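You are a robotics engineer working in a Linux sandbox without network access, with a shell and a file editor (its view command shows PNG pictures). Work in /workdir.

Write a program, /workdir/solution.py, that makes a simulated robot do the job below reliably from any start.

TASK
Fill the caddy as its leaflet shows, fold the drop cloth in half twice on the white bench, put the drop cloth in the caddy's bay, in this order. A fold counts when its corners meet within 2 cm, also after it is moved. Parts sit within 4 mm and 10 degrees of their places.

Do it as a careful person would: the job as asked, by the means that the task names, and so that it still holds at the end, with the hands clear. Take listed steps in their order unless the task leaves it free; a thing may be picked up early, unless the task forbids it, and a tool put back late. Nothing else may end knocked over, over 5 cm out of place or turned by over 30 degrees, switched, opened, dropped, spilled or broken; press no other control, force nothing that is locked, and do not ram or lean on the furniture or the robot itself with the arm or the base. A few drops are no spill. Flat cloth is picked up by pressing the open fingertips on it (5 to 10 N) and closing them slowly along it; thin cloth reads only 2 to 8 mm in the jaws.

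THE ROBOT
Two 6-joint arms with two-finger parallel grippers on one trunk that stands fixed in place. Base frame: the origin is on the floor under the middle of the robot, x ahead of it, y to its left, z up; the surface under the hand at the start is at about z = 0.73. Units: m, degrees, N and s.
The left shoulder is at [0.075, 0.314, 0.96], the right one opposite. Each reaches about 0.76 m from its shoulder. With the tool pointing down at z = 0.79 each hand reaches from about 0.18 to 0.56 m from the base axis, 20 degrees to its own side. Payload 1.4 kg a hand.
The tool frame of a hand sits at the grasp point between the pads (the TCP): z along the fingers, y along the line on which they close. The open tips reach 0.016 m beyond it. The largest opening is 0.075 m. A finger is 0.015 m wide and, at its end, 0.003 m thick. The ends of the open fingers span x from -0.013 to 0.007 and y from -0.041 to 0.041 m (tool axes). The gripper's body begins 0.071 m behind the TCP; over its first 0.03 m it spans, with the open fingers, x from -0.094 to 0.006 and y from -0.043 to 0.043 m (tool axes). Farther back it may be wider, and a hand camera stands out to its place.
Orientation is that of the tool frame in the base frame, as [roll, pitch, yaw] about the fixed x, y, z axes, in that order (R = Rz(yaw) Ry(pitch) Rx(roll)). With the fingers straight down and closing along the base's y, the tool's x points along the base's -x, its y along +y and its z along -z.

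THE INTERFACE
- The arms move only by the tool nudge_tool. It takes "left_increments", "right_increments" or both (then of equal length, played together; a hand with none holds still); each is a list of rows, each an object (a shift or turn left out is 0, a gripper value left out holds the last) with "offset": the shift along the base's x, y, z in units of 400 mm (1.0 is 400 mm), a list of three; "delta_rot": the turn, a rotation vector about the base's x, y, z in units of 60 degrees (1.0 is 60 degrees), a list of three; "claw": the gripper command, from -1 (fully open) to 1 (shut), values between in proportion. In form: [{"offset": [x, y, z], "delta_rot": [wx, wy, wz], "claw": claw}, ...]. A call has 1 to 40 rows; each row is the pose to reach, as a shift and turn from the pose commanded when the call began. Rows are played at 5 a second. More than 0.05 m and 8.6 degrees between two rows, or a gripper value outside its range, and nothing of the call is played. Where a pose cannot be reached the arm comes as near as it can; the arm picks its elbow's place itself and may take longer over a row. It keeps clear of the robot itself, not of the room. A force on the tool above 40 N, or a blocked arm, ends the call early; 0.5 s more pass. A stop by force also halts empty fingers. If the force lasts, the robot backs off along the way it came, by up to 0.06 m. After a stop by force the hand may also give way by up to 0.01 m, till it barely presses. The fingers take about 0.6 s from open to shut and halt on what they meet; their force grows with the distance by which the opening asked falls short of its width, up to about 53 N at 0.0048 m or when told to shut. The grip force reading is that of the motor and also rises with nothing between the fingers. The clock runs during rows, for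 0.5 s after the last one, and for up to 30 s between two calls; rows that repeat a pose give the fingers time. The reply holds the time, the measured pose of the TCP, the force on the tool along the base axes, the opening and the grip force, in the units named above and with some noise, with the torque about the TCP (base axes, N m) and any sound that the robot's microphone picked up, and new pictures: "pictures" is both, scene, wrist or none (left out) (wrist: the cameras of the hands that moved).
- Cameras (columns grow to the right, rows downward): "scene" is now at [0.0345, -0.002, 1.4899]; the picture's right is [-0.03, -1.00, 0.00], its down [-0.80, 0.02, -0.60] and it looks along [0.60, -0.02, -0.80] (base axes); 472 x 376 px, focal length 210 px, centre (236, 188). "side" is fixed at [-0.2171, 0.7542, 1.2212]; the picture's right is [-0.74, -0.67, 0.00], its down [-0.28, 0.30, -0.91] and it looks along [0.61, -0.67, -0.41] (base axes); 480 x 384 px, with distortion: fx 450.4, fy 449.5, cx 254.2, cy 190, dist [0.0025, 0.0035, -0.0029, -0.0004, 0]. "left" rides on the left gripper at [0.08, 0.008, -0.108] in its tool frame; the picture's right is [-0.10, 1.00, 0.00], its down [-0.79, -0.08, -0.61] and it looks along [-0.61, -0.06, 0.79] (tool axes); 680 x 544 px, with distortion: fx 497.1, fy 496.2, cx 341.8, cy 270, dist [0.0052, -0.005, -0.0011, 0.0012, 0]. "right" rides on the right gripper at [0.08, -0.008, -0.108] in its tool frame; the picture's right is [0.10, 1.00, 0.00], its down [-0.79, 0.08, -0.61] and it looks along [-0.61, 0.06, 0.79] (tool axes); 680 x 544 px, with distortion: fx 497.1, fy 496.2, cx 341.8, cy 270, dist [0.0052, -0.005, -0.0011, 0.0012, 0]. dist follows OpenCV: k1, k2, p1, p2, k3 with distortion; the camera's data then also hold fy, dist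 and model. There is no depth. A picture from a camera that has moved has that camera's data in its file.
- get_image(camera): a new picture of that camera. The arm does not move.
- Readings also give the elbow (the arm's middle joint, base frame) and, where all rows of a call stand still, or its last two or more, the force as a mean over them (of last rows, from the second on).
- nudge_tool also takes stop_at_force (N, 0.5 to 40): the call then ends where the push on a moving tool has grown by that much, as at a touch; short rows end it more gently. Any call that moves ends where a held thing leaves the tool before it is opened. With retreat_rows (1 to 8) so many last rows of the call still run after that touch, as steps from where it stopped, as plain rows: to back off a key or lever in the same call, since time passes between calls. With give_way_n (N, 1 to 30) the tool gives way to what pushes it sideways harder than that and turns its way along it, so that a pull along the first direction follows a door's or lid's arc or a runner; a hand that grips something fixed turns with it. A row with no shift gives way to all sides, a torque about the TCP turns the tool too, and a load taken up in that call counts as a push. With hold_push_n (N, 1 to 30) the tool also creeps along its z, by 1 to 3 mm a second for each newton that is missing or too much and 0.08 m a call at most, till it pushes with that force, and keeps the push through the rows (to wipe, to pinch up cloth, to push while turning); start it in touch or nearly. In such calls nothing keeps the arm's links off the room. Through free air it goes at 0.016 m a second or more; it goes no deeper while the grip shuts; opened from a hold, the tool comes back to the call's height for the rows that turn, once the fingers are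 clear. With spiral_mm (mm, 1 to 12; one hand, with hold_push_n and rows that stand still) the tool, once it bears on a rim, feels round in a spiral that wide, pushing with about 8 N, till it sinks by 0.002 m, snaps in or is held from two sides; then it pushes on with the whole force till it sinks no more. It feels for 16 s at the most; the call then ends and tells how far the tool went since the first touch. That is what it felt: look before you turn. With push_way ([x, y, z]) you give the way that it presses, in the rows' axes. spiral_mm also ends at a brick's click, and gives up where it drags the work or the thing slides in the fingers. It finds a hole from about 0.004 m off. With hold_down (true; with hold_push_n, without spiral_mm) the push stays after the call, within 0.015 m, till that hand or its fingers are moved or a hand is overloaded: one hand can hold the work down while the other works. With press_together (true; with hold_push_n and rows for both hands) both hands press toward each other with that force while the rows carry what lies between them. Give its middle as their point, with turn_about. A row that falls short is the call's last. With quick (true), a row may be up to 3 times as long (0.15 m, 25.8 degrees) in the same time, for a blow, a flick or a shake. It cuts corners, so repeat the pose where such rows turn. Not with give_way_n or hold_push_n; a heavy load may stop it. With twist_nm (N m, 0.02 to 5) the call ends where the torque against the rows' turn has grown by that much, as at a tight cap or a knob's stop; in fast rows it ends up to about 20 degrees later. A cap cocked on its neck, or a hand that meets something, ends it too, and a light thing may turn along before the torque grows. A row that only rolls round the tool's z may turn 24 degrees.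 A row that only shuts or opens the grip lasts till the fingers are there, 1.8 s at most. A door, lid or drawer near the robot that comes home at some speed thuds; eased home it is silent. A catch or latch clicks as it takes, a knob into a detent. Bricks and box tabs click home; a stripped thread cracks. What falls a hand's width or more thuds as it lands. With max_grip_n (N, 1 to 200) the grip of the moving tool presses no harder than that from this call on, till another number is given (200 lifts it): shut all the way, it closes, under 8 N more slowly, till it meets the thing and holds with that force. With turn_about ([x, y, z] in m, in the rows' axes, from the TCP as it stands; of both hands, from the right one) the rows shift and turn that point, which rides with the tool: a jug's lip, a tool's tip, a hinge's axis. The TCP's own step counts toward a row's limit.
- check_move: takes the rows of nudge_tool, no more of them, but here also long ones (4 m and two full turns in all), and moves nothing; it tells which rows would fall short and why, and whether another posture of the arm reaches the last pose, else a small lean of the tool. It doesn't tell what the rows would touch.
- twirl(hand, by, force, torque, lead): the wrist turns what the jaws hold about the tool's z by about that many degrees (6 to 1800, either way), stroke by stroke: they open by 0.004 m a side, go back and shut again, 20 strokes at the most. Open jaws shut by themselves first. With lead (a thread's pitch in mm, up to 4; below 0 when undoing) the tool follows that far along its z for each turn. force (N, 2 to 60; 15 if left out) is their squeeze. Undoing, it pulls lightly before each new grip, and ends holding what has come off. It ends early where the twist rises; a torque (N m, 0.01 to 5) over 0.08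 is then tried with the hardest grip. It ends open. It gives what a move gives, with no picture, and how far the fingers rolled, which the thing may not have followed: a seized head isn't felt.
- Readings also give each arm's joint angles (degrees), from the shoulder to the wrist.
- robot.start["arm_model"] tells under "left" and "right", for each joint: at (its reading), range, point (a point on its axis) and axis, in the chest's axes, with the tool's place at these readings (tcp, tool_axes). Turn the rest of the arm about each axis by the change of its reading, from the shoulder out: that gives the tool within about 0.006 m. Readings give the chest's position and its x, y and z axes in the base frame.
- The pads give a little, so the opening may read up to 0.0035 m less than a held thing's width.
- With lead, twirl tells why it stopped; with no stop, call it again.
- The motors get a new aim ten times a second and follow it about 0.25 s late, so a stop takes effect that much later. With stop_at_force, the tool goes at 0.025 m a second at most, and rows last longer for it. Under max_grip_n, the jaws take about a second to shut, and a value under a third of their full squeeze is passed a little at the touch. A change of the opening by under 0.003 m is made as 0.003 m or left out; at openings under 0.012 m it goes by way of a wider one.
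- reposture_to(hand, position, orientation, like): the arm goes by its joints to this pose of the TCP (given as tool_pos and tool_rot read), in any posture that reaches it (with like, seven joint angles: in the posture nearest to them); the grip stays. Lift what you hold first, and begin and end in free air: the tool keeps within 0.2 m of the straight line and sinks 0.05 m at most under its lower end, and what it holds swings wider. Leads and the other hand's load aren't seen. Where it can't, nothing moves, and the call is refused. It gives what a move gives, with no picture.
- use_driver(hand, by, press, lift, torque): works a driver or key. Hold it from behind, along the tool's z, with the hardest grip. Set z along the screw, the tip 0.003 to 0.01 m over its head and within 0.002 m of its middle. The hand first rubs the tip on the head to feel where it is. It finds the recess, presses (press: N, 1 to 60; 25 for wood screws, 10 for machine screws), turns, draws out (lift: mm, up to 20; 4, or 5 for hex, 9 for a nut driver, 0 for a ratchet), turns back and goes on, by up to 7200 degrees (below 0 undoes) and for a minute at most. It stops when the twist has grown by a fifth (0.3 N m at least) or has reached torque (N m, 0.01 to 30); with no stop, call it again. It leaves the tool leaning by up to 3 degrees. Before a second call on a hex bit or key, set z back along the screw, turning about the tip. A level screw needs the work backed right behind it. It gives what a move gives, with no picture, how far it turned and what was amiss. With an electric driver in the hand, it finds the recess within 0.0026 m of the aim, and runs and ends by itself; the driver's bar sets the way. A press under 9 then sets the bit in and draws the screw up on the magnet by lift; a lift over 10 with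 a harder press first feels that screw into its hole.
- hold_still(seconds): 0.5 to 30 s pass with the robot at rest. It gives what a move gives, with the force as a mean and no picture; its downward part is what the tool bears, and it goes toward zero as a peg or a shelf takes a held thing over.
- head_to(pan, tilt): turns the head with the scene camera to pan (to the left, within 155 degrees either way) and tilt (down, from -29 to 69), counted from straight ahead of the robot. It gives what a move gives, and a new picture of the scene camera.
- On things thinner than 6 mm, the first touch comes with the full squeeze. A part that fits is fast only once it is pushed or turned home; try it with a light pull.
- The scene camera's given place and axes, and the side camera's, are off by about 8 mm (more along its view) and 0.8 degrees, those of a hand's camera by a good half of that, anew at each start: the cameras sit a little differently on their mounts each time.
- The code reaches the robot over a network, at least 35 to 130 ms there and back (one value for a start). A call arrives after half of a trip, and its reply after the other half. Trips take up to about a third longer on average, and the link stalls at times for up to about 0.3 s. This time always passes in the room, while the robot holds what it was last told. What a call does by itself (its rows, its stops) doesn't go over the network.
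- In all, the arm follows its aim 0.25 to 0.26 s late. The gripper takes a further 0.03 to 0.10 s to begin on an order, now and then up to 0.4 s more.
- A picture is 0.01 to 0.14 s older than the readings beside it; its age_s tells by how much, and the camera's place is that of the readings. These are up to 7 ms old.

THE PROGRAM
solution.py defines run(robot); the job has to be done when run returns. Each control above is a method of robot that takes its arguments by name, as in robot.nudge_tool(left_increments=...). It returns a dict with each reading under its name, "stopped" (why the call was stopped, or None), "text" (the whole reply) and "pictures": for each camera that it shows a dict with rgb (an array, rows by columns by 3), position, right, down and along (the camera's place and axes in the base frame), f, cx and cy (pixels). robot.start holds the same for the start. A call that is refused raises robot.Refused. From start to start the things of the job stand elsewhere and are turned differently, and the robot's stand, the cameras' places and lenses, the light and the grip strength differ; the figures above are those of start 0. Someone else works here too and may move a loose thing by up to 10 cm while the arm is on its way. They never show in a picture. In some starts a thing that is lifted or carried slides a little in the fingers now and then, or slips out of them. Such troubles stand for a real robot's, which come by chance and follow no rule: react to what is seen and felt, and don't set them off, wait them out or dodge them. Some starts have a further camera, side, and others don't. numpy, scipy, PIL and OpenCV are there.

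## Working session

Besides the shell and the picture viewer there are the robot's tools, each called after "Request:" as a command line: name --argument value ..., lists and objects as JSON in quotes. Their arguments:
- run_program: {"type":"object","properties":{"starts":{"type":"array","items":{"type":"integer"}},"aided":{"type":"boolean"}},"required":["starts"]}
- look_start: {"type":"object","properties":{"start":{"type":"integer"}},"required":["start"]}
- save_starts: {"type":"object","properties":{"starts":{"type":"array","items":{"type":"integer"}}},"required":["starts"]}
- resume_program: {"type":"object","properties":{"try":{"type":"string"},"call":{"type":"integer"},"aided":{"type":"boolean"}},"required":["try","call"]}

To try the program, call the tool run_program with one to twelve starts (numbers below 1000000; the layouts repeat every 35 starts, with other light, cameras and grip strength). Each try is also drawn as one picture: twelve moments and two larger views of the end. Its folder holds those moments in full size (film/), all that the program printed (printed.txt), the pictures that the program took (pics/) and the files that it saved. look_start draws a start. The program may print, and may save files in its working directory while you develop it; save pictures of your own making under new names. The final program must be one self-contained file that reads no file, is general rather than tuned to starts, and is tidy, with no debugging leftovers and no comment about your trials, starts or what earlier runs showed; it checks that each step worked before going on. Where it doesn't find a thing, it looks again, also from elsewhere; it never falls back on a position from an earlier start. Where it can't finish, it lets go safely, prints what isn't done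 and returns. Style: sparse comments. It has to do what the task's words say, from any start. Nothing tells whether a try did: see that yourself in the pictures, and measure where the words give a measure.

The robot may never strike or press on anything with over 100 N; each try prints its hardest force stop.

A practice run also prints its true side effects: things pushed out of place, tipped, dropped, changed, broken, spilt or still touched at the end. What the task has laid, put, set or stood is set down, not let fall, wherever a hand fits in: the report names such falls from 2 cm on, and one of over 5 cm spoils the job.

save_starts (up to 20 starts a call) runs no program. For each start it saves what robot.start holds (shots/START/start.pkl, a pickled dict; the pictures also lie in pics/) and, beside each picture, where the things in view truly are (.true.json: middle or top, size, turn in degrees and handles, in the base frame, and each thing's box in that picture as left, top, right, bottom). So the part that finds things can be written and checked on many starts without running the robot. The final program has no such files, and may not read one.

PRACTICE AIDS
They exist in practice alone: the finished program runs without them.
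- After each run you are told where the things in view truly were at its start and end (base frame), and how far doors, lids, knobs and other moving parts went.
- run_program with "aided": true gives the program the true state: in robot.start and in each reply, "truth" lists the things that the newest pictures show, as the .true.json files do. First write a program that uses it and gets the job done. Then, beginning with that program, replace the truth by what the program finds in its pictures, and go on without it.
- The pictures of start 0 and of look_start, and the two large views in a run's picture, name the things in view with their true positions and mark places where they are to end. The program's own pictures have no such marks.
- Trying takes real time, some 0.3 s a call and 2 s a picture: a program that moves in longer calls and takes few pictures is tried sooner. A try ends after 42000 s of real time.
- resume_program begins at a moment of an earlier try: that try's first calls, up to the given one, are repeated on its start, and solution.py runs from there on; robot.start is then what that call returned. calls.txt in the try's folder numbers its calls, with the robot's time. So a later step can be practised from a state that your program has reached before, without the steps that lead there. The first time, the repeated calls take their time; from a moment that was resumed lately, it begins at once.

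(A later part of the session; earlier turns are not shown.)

View /workdir/v/side0.png

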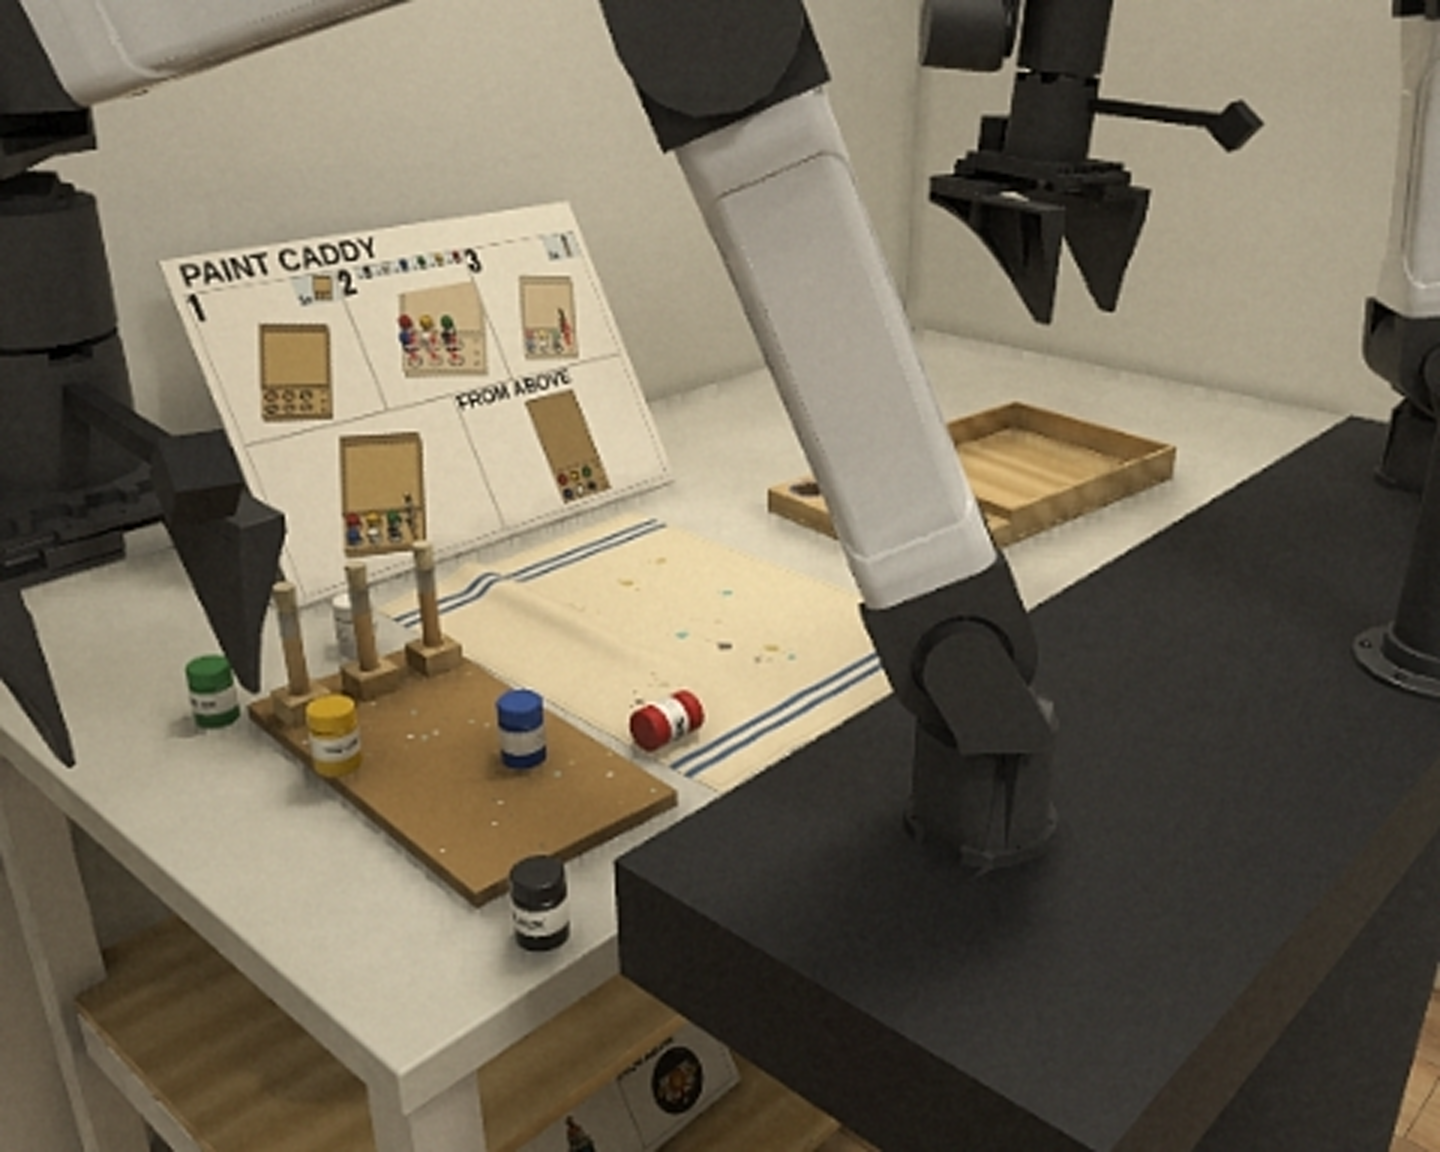

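View /workdir/v/scene_a.png

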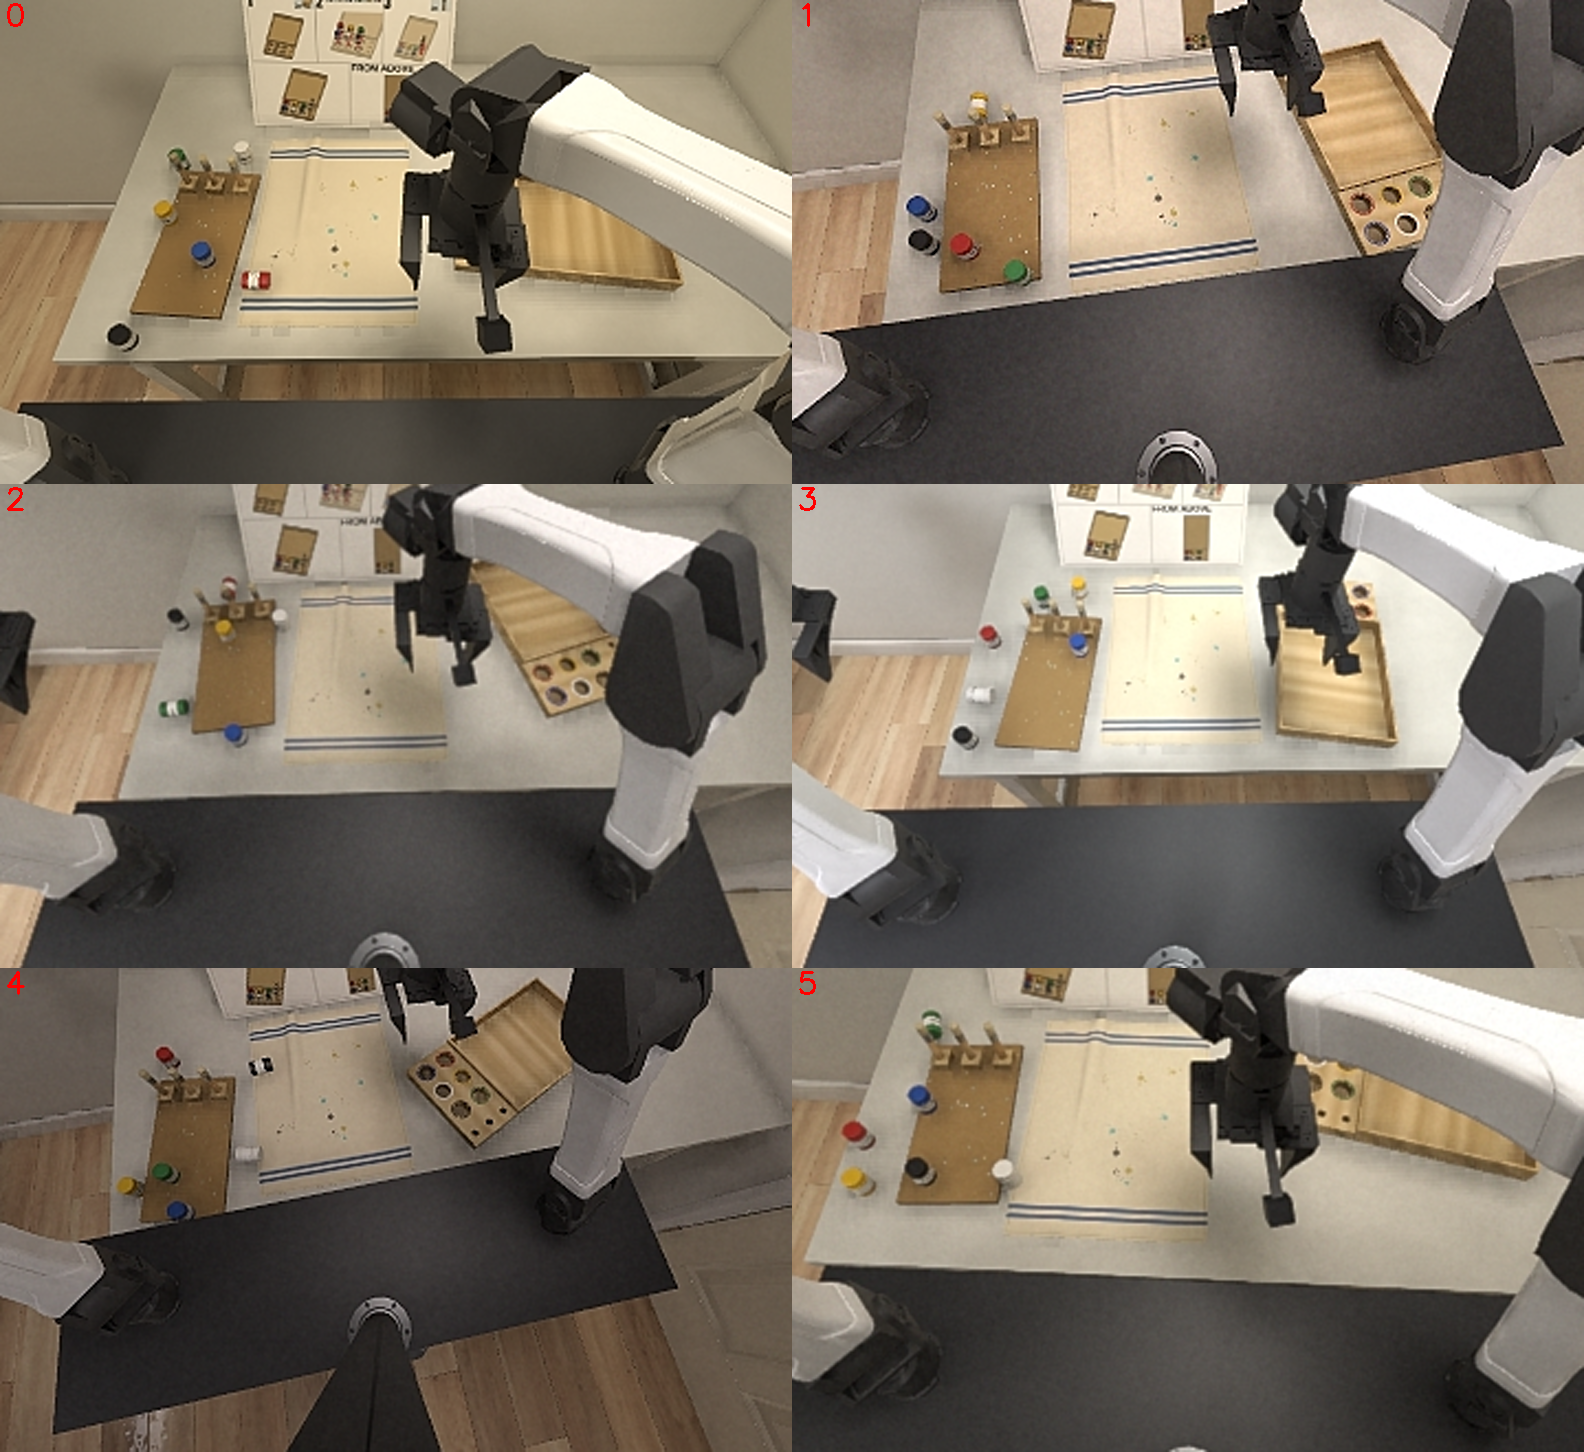

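View /workdir/v/scene_b.png

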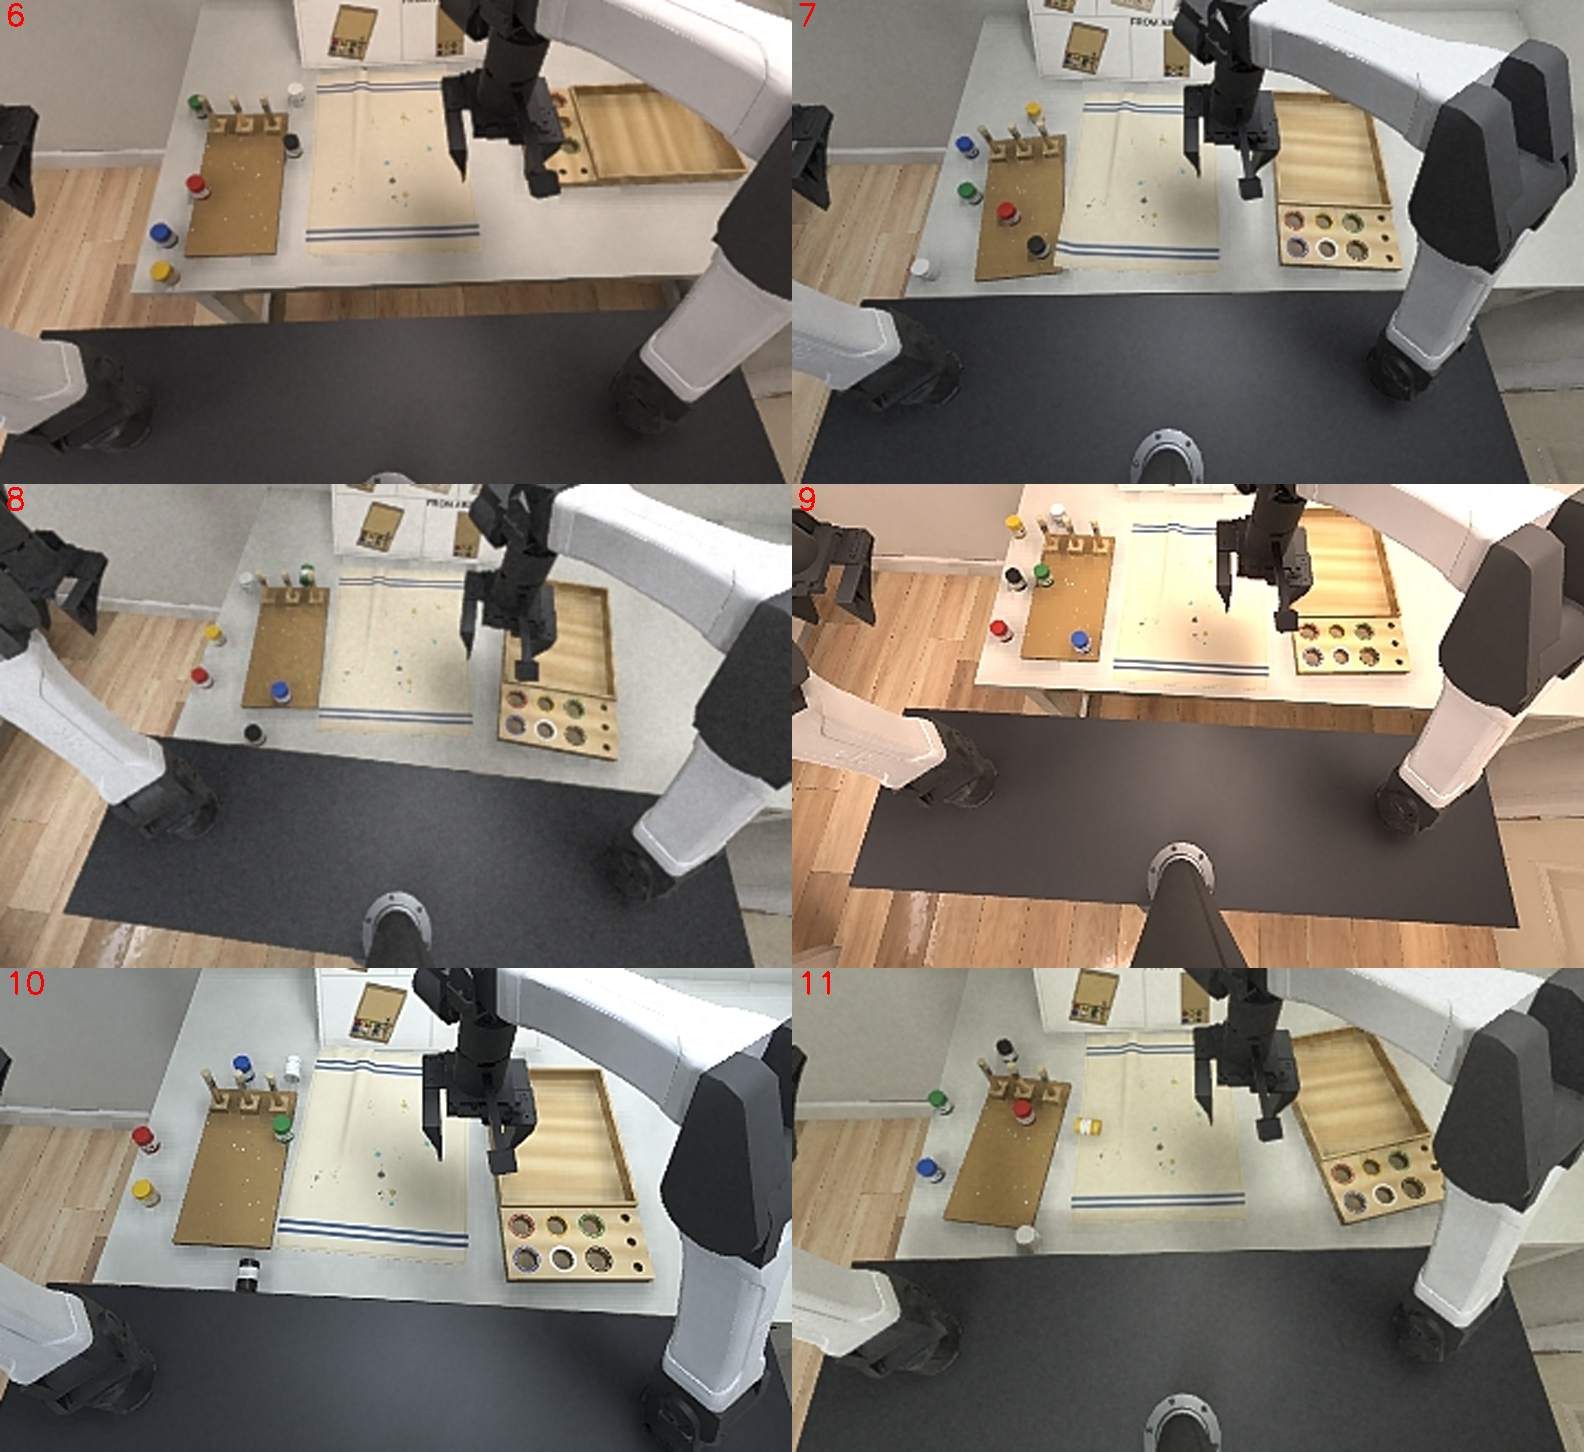

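View /workdir/v/scene_c.png

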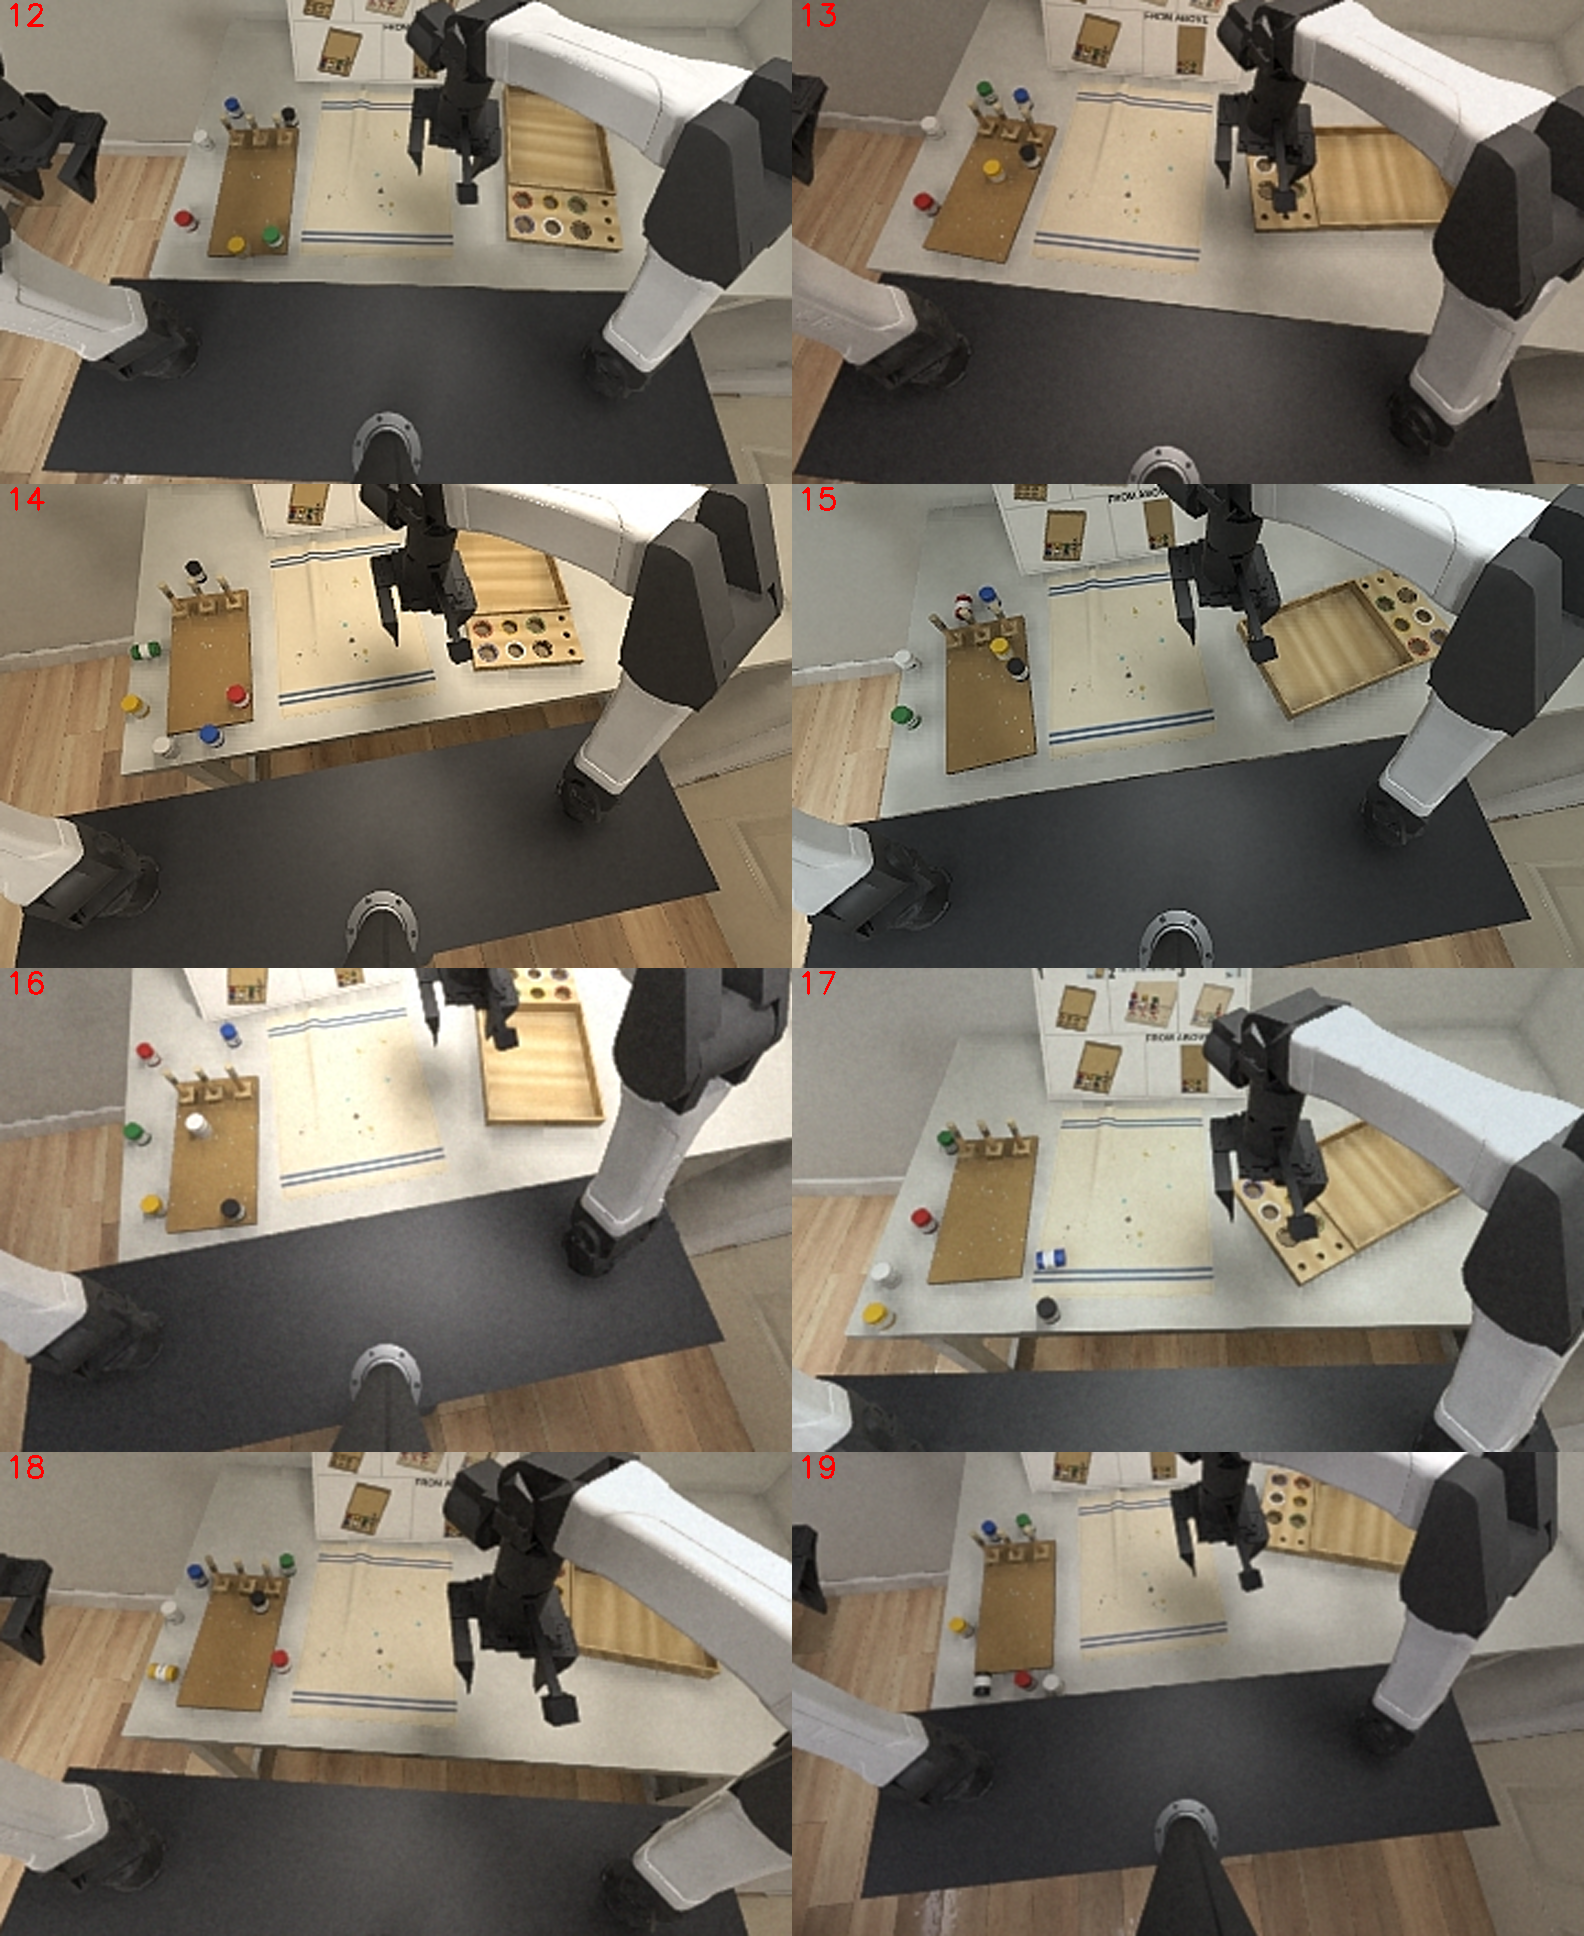

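```bash
cd /workdir; python3 -c "
import json,pickle,glob
for s in range(20):
    T={}
    for f in glob.glob(f'shots/{s}/pics/*.true.json'):
        k=0
        for t in json.load(open(f))['things']:
            n=t['name']
            if n=='stencil brush': n+=str(t['centre'])
            T[n]=t
    d=pickle.load(open(f'shots/{s}/start.pkl','rb'))
    print('==',s,list(d['pictures']), 'L',d['left_tool_pos'],'R',d['right_tool_pos'],d['head pan, tilt'], d['pictures']['scene']['position'],d['pictures']['scene']['f'],d['pictures']['left']['f'])
    o=[]
    for n,t in sorted(T.items()):
        if 'pot' in n: o.append('%s %s%s'%(n[:3],t['centre'],' T%d y%d'%(t['tilt'],t['yaw']) if t['tilt'] else ''))
    print('  ',' '.join(o))
    o=[]
    for n,t in sorted(T.items()):
        if 'pot' in n: continue
        if 'brush' in n: o.append('br%s'%t['centre'])
        elif 'cloth' in n: o.append('cloth %s'%[c[:2] for c in t['corners']])
        elif 'bay' in n: pass
        else: o.append('%s %s y%s'%(n.split()[-1],t.get('centre',t.get('top')),t['yaw']))
    print('  ',' '.join(o))
"
```

```text
== 0 ['scene', 'right', 'left', 'side'] L [0.2924, 0.5578, 0.9511] R [0.2524, -0.0969, 1.008] [-1.5, 52.9] [ 0.0345 -0.002   1.4899] 210.1 497.1
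   bla [0.273, 0.393, 0.752] blu [0.409, 0.296, 0.764] gre [0.624, 0.397, 0.752] red [0.37, 0.204, 0.746] T92 y5 whi [0.642, 0.271, 0.752] yel [0.491, 0.382, 0.764]
   board [0.457, 0.318, 0.745] y-94.0 cloth [[0.693, 0.225], [0.296, 0.226], [0.297, -0.068], [0.693, -0.066]] caddy [0.477, -0.334, 0.748] y174.0 br[0.558, 0.259, 0.791] br[0.562, 0.311, 0.791] br[0.566, 0.363, 0.791] bench [0.595, -0.17, 0.73] y-90.0
== 1 ['scene', 'right', 'left', 'side'] L [0.3303, 0.522, 0.9516] R [0.3558, -0.1673, 0.9493] [-7.9, 63.7] [ 0.0204 -0.0092  1.476 ] 222.0 497.1
   bla [0.302, 0.342, 0.752] blu [0.359, 0.35, 0.752] gre [0.23, 0.196, 0.764] red [0.282, 0.275, 0.764] yel [0.55, 0.272, 0.745] T90 y87
   board [0.37, 0.245, 0.745] y-90.0 cloth [[0.593, 0.125], [0.195, 0.127], [0.197, -0.168], [0.593, -0.166]] caddy [0.388, -0.405, 0.748] y-81.0 leaflet [0.714, -0.039, 0.863] y-90.0 br[0.475, 0.194, 0.791] br[0.475, 0.246, 0.791] br[0.475, 0.298, 0.791] bench [0.495, -0.27, 0.73] y-90.0
== 2 ['scene', 'right', 'left', 'side'] L [0.2519, 0.4748, 0.9996] R [0.3221, -0.0818, 0.9499] [-0.7, 59.3] [ 2.6800e-02 -9.0000e-04  1.4814e+00] 194.3 497.1
   bla [0.552, 0.422, 0.752] blu [0.295, 0.261, 0.752] gre [0.354, 0.388, 0.745] T90 y7 red [0.638, 0.333, 0.745] T90 y95 whi [0.542, 0.205, 0.752] yel [0.51, 0.31, 0.764]
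   board [0.459, 0.288, 0.745] y-84.0 cloth [[0.643, 0.175], [0.245, 0.177], [0.247, -0.118], [0.643, -0.116]] caddy [0.532, -0.352, 0.748] y-73.0 br[0.557, 0.351, 0.791] br[0.563, 0.3, 0.791] br[0.568, 0.248, 0.791] bench [0.545, -0.22, 0.73] y-90.0
== 3 ['scene', 'right', 'left', 'side'] L [0.3272, 0.5186, 0.9514] R [0.3473, -0.185, 0.9497] [-1.4, 59.4] [ 0.0267 -0.0018  1.4813] 195.9 497.1
   bla [0.305, 0.362, 0.752] blu [0.488, 0.179, 0.764] gre [0.62, 0.272, 0.752] red [0.518, 0.361, 0.752] whi [0.393, 0.356, 0.745] T90 y176 yel [0.646, 0.196, 0.752]
   board [0.434, 0.229, 0.745] y-94.0 cloth [[0.693, 0.125], [0.295, 0.127], [0.297, -0.168], [0.693, -0.166]] caddy [0.483, -0.323, 0.748] y82.0 br[0.535, 0.169, 0.791] br[0.539, 0.221, 0.791] br[0.543, 0.273, 0.791] bench [0.595, -0.27, 0.73] y-90.0
== 4 ['scene', 'right', 'left', 'side'] L [0.3105, 0.5366, 0.9509] R [0.3593, -0.1588, 0.9497] [-12.2, 68.8] [ 0.0124 -0.0126  1.4704] 179.8 497.1
   bla [0.481, 0.147, 0.746] T92 y8 blu [0.203, 0.309, 0.764] gre [0.279, 0.333, 0.764] red [0.535, 0.333, 0.752] whi [0.294, 0.187, 0.746] T88 y-6 yel [0.27, 0.401, 0.752]
   board [0.339, 0.299, 0.745] y-98.0 cloth [[0.607, 0.167], [0.209, 0.178], [0.205, -0.117], [0.601, -0.123]] caddy [0.398, -0.36, 0.748] y-153.0 leaflet [0.718, 0.006, 0.863] y-90.0 br[0.436, 0.233, 0.791] br[0.443, 0.285, 0.791] br[0.45, 0.336, 0.791] bench [0.495, -0.22, 0.73] y-90.0
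== 5 ['scene', 'right', 'left', 'side'] L [0.219, 0.5072, 0.987] R [0.2685, -0.0544, 0.9495] [1.8, 61.4] [0.024  0.0023 1.4788] 240.8 497.1
   bla [0.325, 0.405, 0.764] blu [0.448, 0.435, 0.764] gre [0.612, 0.471, 0.745] T90 y-72 red [0.387, 0.524, 0.752] whi [0.331, 0.28, 0.753] T6 y-127 yel [0.31, 0.499, 0.752]
   board [0.433, 0.375, 0.745] y-87.0 cloth [[0.643, 0.275], [0.245, 0.277], [0.247, -0.018], [0.643, -0.016]] caddy [0.509, -0.343, 0.748] y167.0 br[0.535, 0.432, 0.791] br[0.538, 0.38, 0.791] br[0.541, 0.328, 0.791] bench [0.545, -0.12, 0.73] y-90.0
== 6 ['scene', 'right', 'left', 'side'] L [0.2717, 0.4494, 0.9834] R [0.3024, -0.1385, 0.9809] [-1.9, 59.7] [ 0.0262 -0.0024  1.4809] 209.9 497.1
   bla [0.503, 0.158, 0.752] blu [0.332, 0.358, 0.752] gre [0.601, 0.346, 0.752] red [0.415, 0.311, 0.764] whi [0.623, 0.158, 0.752] yel [0.267, 0.342, 0.752]
   board [0.445, 0.25, 0.745] y-90.0 cloth [[0.693, 0.125], [0.295, 0.127], [0.297, -0.168], [0.693, -0.166]] caddy [0.516, -0.459, 0.748] y-179.0 br[0.55, 0.198, 0.791] br[0.55, 0.25, 0.791] br[0.55, 0.302, 0.791] bench [0.595, -0.27, 0.73] y-90.0
== 7 ['scene', 'right', 'left', 'side'] L [0.2483, 0.476, 0.9951] R [0.3183, -0.0909, 0.9484] [-0.5, 61.6] [ 2.3700e-02 -6.0000e-04  1.4785e+00] 193.5 497.1
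   bla [0.268, 0.224, 0.764] blu [0.483, 0.399, 0.752] gre [0.38, 0.372, 0.752] red [0.333, 0.286, 0.764] whi [0.235, 0.415, 0.752] yel [0.566, 0.276, 0.752]
   board [0.369, 0.273, 0.745] y-85.0 cloth [[0.24, 0.199], [0.226, -0.092], [0.623, -0.109], [0.635, 0.181]] caddy [0.419, -0.316, 0.748] y-94.0 br[0.469, 0.334, 0.791] br[0.474, 0.283, 0.791] br[0.479, 0.231, 0.791] bench [0.545, -0.22, 0.73] y-90.0
== 8 ['scene', 'right', 'left', 'side'] L [0.2942, 0.5575, 0.9496] R [0.3155, -0.106, 0.9486] [6.7, 62.1] [0.0225 0.008  1.4779] 182.9 497.1
   bla [0.21, 0.289, 0.752] blu [0.293, 0.256, 0.764] gre [0.593, 0.278, 0.745] T90 y-83 red [0.31, 0.425, 0.752] whi [0.55, 0.4, 0.752] yel [0.407, 0.43, 0.752]
   board [0.416, 0.279, 0.745] y-84.0 cloth [[0.632, 0.206], [0.236, 0.182], [0.257, -0.112], [0.653, -0.083]] caddy [0.437, -0.273, 0.748] y-94.0 br[0.515, 0.341, 0.791] br[0.521, 0.29, 0.791] br[0.526, 0.238, 0.791]
== 9 ['scene', 'right', 'left', 'side'] L [0.2562, 0.474, 0.9727] R [0.3202, -0.0892, 0.9484] [2.9, 68.3] [0.0143 0.003  1.4708] 190.2 497.1
   bla [0.463, 0.361, 0.752] blu [0.326, 0.205, 0.764] gre [0.468, 0.301, 0.764] red [0.347, 0.365, 0.752] whi [0.629, 0.299, 0.752] yel [0.593, 0.386, 0.752]
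   board [0.445, 0.25, 0.745] y-90.0 cloth [[0.66, 0.142], [0.263, 0.145], [0.264, -0.15], [0.66, -0.148]] caddy [0.49, -0.295, 0.748] y-86.0 br[0.55, 0.198, 0.791] br[0.55, 0.25, 0.791] br[0.55, 0.302, 0.791] bench [0.595, -0.27, 0.73] y-90.0
== 10 ['scene', 'right', 'left', 'side'] L [0.2412, 0.4873, 1.0201] R [0.3228, -0.0729, 0.9488] [2.2, 59.3] [0.0267 0.0028 1.4813] 232.6 497.1
   bla [0.214, 0.221, 0.745] T90 y-87 blu [0.587, 0.3, 0.752] gre [0.455, 0.204, 0.764] red [0.428, 0.433, 0.752] whi [0.597, 0.213, 0.745] T90 y92 yel [0.332, 0.404, 0.752]
   board [0.404, 0.273, 0.745] y-90.0 cloth [[0.262, 0.194], [0.252, -0.101], [0.648, -0.114], [0.661, 0.171]] caddy [0.422, -0.251, 0.748] y-87.0 br[0.509, 0.273, 0.791] br[0.509, 0.325, 0.791] br[0.51, 0.221, 0.791]
== 11 ['scene', 'right', 'left', 'side'] L [0.2519, 0.4752, 1.0143] R [0.3212, -0.0853, 0.9496] [-0.7, 62.2] [ 2.3000e-02 -9.0000e-04  1.4778e+00] 207.9 497.1
   bla [0.591, 0.325, 0.752] blu [0.338, 0.417, 0.752] gre [0.475, 0.429, 0.752] red [0.442, 0.268, 0.764] whi [0.218, 0.236, 0.752] yel [0.423, 0.156, 0.746] T92 y-5
   board [0.39, 0.291, 0.745] y-98.0 cloth [[0.643, 0.175], [0.245, 0.177], [0.247, -0.118], [0.643, -0.116]] caddy [0.437, -0.338, 0.748] y-78.0 br[0.486, 0.225, 0.791] br[0.494, 0.276, 0.791] br[0.501, 0.327, 0.791] bench [0.545, -0.22, 0.73] y-90.0
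== 12 ['scene', 'right', 'left', 'side'] L [0.2542, 0.4729, 0.9678] R [0.3189, -0.089, 0.9495] [1.4, 61.0] [0.0245 0.0018 1.4793] 181.8 497.1
   bla [0.553, 0.236, 0.752] blu [0.575, 0.367, 0.752] gre [0.268, 0.222, 0.764] red [0.3, 0.4, 0.752] whi [0.485, 0.413, 0.752] yel [0.246, 0.281, 0.764]
   board [0.385, 0.283, 0.745] y-87.0 cloth [[0.643, 0.175], [0.245, 0.177], [0.247, -0.118], [0.643, -0.116]] caddy [0.463, -0.342, 0.748] y-95.0 br[0.487, 0.341, 0.791] br[0.49, 0.289, 0.791] br[0.493, 0.237, 0.791] bench [0.545, -0.22, 0.73] y-90.0
== 13 ['scene', 'right', 'left', 'side'] L [0.2256, 0.5053, 1.024] R [0.3226, -0.0812, 0.9499] [6.1, 61.0] [0.0241 0.0075 1.4792] 204.3 497.1
   bla [0.427, 0.317, 0.764] blu [0.566, 0.374, 0.752] gre [0.574, 0.453, 0.752] red [0.314, 0.478, 0.752] whi [0.475, 0.53, 0.752] yel [0.387, 0.371, 0.764]
   board [0.378, 0.38, 0.745] y-94.0 cloth [[0.643, 0.275], [0.245, 0.277], [0.247, -0.018], [0.643, -0.016]] caddy [0.467, -0.285, 0.748] y-172.0 br[0.479, 0.32, 0.791] br[0.483, 0.372, 0.791] br[0.486, 0.424, 0.791] bench [0.545, -0.12, 0.73] y-90.0
== 14 ['scene', 'right', 'left', 'side'] L [0.3253, 0.5209, 0.9498] R [0.3056, -0.128, 0.9491] [-9.5, 63.1] [ 0.0209 -0.0111  1.4768] 195.7 497.1
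   bla [0.643, 0.275, 0.752] blu [0.278, 0.241, 0.752] gre [0.474, 0.369, 0.745] T90 y-177 red [0.338, 0.191, 0.764] whi [0.271, 0.317, 0.752] yel [0.357, 0.375, 0.752]
   board [0.445, 0.25, 0.745] y-90.0 cloth [[0.693, 0.125], [0.295, 0.127], [0.297, -0.168], [0.693, -0.166]] caddy [0.502, -0.366, 0.748] y-96.0 br[0.55, 0.198, 0.791] br[0.55, 0.25, 0.791] br[0.55, 0.302, 0.791] bench [0.595, -0.27, 0.73] y-90.0
== 15 ['scene', 'right', 'left', 'side'] L [0.329, 0.5172, 0.9501] R [0.3084, -0.1231, 0.9805] [-8.7, 61.7] [ 0.0229 -0.0106  1.4784] 196.0 497.1
   bla [0.412, 0.223, 0.764] blu [0.591, 0.286, 0.752] gre [0.354, 0.42, 0.752] red [0.582, 0.341, 0.745] T90 y93 whi [0.467, 0.431, 0.752] yel [0.458, 0.252, 0.764]
   board [0.397, 0.286, 0.745] y-85.0 cloth [[0.643, 0.175], [0.245, 0.177], [0.247, -0.118], [0.643, -0.116]] caddy [0.398, -0.405, 0.748] y14.0 br[0.497, 0.347, 0.791] br[0.502, 0.295, 0.791] br[0.506, 0.243, 0.791] bench [0.545, -0.22, 0.73] y-90.0
== 16 ['scene', 'right', 'left', 'side'] L [0.3388, 0.5064, 0.9496] R [0.3784, -0.1954, 0.9499] [-10.4, 66.1] [ 0.0164 -0.0115  1.4732] 201.0 497.1
   bla [0.237, 0.202, 0.764] blu [0.596, 0.193, 0.752] gre [0.412, 0.368, 0.752] red [0.581, 0.352, 0.752] whi [0.401, 0.254, 0.764] yel [0.272, 0.334, 0.752]
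   board [0.365, 0.236, 0.745] y-95.0 cloth [[0.643, 0.125], [0.245, 0.127], [0.247, -0.168], [0.643, -0.166]] caddy [0.483, -0.393, 0.748] y79.0 br[0.466, 0.176, 0.791] br[0.47, 0.227, 0.791] br[0.474, 0.279, 0.791] bench [0.545, -0.27, 0.73] y-90.0
== 17 ['scene', 'right', 'left', 'side'] L [0.2989, 0.5508, 0.9507] R [0.3119, -0.1125, 0.9787] [-0.2, 52.8] [ 3.46e-02 -3.00e-04  1.49e+00] 218.2 497.1
   bla [0.27, 0.189, 0.752] blu [0.357, 0.198, 0.746] T91 y9 gre [0.596, 0.43, 0.752] red [0.426, 0.425, 0.752] whi [0.33, 0.456, 0.752] yel [0.266, 0.445, 0.752]
   board [0.47, 0.329, 0.745] y-87.0 cloth [[0.693, 0.225], [0.295, 0.227], [0.297, -0.068], [0.693, -0.066]] caddy [0.485, -0.325, 0.748] y-153.0 br[0.572, 0.388, 0.791] br[0.575, 0.336, 0.791] br[0.578, 0.284, 0.791] bench [0.595, -0.17, 0.73] y-90.0
== 18 ['scene', 'right', 'left', 'side'] L [0.2586, 0.471, 0.9922] R [0.2485, -0.1111, 1.02] [3.3, 58.5] [0.0277 0.0042 1.4825] 202.1 497.1
   bla [0.508, 0.265, 0.764] blu [0.571, 0.407, 0.752] gre [0.613, 0.23, 0.752] red [0.39, 0.203, 0.752] whi [0.479, 0.429, 0.752] yel [0.358, 0.411, 0.745] T90 y-4
   board [0.445, 0.3, 0.745] y-90.0 cloth [[0.693, 0.175], [0.295, 0.177], [0.297, -0.118], [0.693, -0.116]] caddy [0.55, -0.425, 0.748] y172.0 br[0.55, 0.248, 0.791] br[0.55, 0.3, 0.791] br[0.55, 0.352, 0.791] bench [0.595, -0.22, 0.73] y-90.0
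== 19 ['scene', 'right', 'left', 'side'] L [0.3111, 0.5409, 0.9504] R [0.3189, -0.0929, 0.9494] [-4.9, 68.1] [ 0.0145 -0.0052  1.4711] 178.6 497.1
   bla [0.228, 0.353, 0.745] T90 y-90 blu [0.567, 0.359, 0.752] gre [0.578, 0.287, 0.752] red [0.223, 0.27, 0.752] whi [0.211, 0.216, 0.752] yel [0.344, 0.401, 0.752]
   board [0.395, 0.3, 0.745] y-90.0 cloth [[0.655, 0.178], [0.257, 0.173], [0.265, -0.122], [0.661, -0.112]] caddy [0.52, -0.419, 0.748] y162.0 br[0.5, 0.248, 0.791] br[0.5, 0.3, 0.791] br[0.5, 0.352, 0.791] bench [0.545, -0.22, 0.73] y-90.0
```

```bash
cd /workdir; mkdir -p src exp; cat > exp/kin0.py <<'E'
import pickle, numpy as np
from scipy.spatial.transform import Rotation as Rot
np.set_printoptions(precision=4,suppress=True,linewidth=160)
for s in (0,1,5):
  d=pickle.load(open(f'shots/{s}/start.pkl','rb'))
  for h in ('left','right'):
    m=d['arm_model'][h]
    at=np.radians(m['at']);P=np.array(m['point']);A=np.array(m['axis'])
    q=np.radians([0,0,0,90,0,90,0])
    R=np.eye(3);t=np.zeros(3)
    print(s,h)
    for i in (0,1,3,4,5,6):
        a=A[i]/np.linalg.norm(A[i])
        print('  ',i,R@P[i]+t,R@a)
        r=Rot.from_rotvec(a*(q[i]-at[i])).as_matrix()
        t=R@(P[i]-r@P[i])+t;R=R@r
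    print('  tcp',R@np.array(m['tcp'])+t,(R@np.array(m['tool_axes']).T).T.ravel())
E
python3 exp/kin0.py
```

```text
0 left
   0 [ 0.06    0.3    -0.0409] [ 0.  0. -1.]
   1 [0.08 0.3  0.  ] [-0.  1.  0.]
   3 [0.0799 0.3    0.2639] [-0.  1.  0.]
   4 [0.325 0.3   0.324] [-0.  1. -0.]
   5 [0.399  0.3    0.3635] [-0.      0.0001  1.    ]
   6 [0.4343 0.3001 0.324 ] [-1.     -0.0001  0.    ]
  tcp [0.5653 0.3    0.28  ] [ 0.     -0.     -1.     -0.0001  1.      0.      1.      0.0001 -0.    ]
0 right
   0 [ 0.06   -0.3    -0.0409] [0. 0. 1.]
   1 [ 0.08   -0.2999  0.    ] [0. 1. 0.]
   3 [ 0.08   -0.3     0.2641] [ 0.  1. -0.]
   4 [ 0.325  -0.2999  0.324 ] [ 0.  1. -0.]
   5 [ 0.399  -0.3     0.3635] [-0.0002  0.     -1.    ]
   6 [ 0.4343 -0.3     0.3239] [ 1.     -0.0002 -0.0001]
  tcp [ 0.5653 -0.3     0.2799] [-0.0001  0.     -1.      0.0001  1.      0.      1.     -0.0002 -0.0001]
1 left
   0 [ 0.06    0.3    -0.0409] [ 0.  0. -1.]
   1 [0.08 0.3  0.  ] [0.0001 1.     0.    ]
   3 [0.08   0.2999 0.264 ] [ 0.0001  1.     -0.    ]
   4 [0.3249 0.2999 0.324 ] [ 0.0001  1.     -0.    ]
   5 [0.3989 0.2999 0.3635] [-0.0001 -0.      1.    ]
   6 [0.4342 0.3    0.3241] [-1.      0.0001 -0.0002]
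  tcp [0.5652 0.2999 0.28  ] [ 0.0001 -0.0001 -1.      0.0001  1.     -0.0001  1.     -0.0001  0.0002]
1 right
   0 [ 0.06   -0.3    -0.0409] [0. 0. 1.]
   1 [ 0.08 -0.3   0.  ] [-0.0001  1.      0.    ]
   3 [ 0.08  -0.3    0.264] [-0.0001  1.      0.    ]
   4 [ 0.325 -0.3    0.324] [-0.0001  1.     -0.    ]
   5 [ 0.399  -0.3     0.3634] [ 0.  0. -1.]
   6 [ 0.4343 -0.3     0.3239] [ 1. -0.  0.]
  tcp [ 0.5653 -0.2999  0.2799] [ 0.      0.     -1.      0.0001  1.      0.0001  1.     -0.      0.    ]
5 left
   0 [ 0.06    0.3    -0.0409] [ 0.  0. -1.]
   1 [0.0799 0.3    0.    ] [0. 1. 0.]
   3 [0.08  0.3   0.264] [0. 1. 0.]
   4 [0.3251 0.3    0.324 ] [0. 1. 0.]
   5 [0.399  0.3    0.3635] [-0.0001  0.      1.    ]
   6 [0.4344 0.3    0.324 ] [-1.      0.0001 -0.    ]
  tcp [0.5653 0.2999 0.28  ] [ 0.     -0.     -1.      0.      1.     -0.      1.     -0.0001  0.    ]
5 right
   0 [ 0.06   -0.3    -0.0409] [0. 0. 1.]
   1 [ 0.08   -0.2999  0.    ] [0.0001 1.     0.    ]
   3 [ 0.08  -0.3    0.264] [0.0001 1.     0.    ]
   4 [ 0.325 -0.3    0.324] [0.0001 1.     0.    ]
   5 [ 0.399  -0.3001  0.3635] [-0.0001  0.     -1.    ]
   6 [ 0.4343 -0.3     0.324 ] [ 1.      0.     -0.0001]
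  tcp [ 0.5653 -0.3     0.28  ] [-0.0001 -0.0001 -1.     -0.      1.     -0.0001  1.      0.     -0.0001]
```

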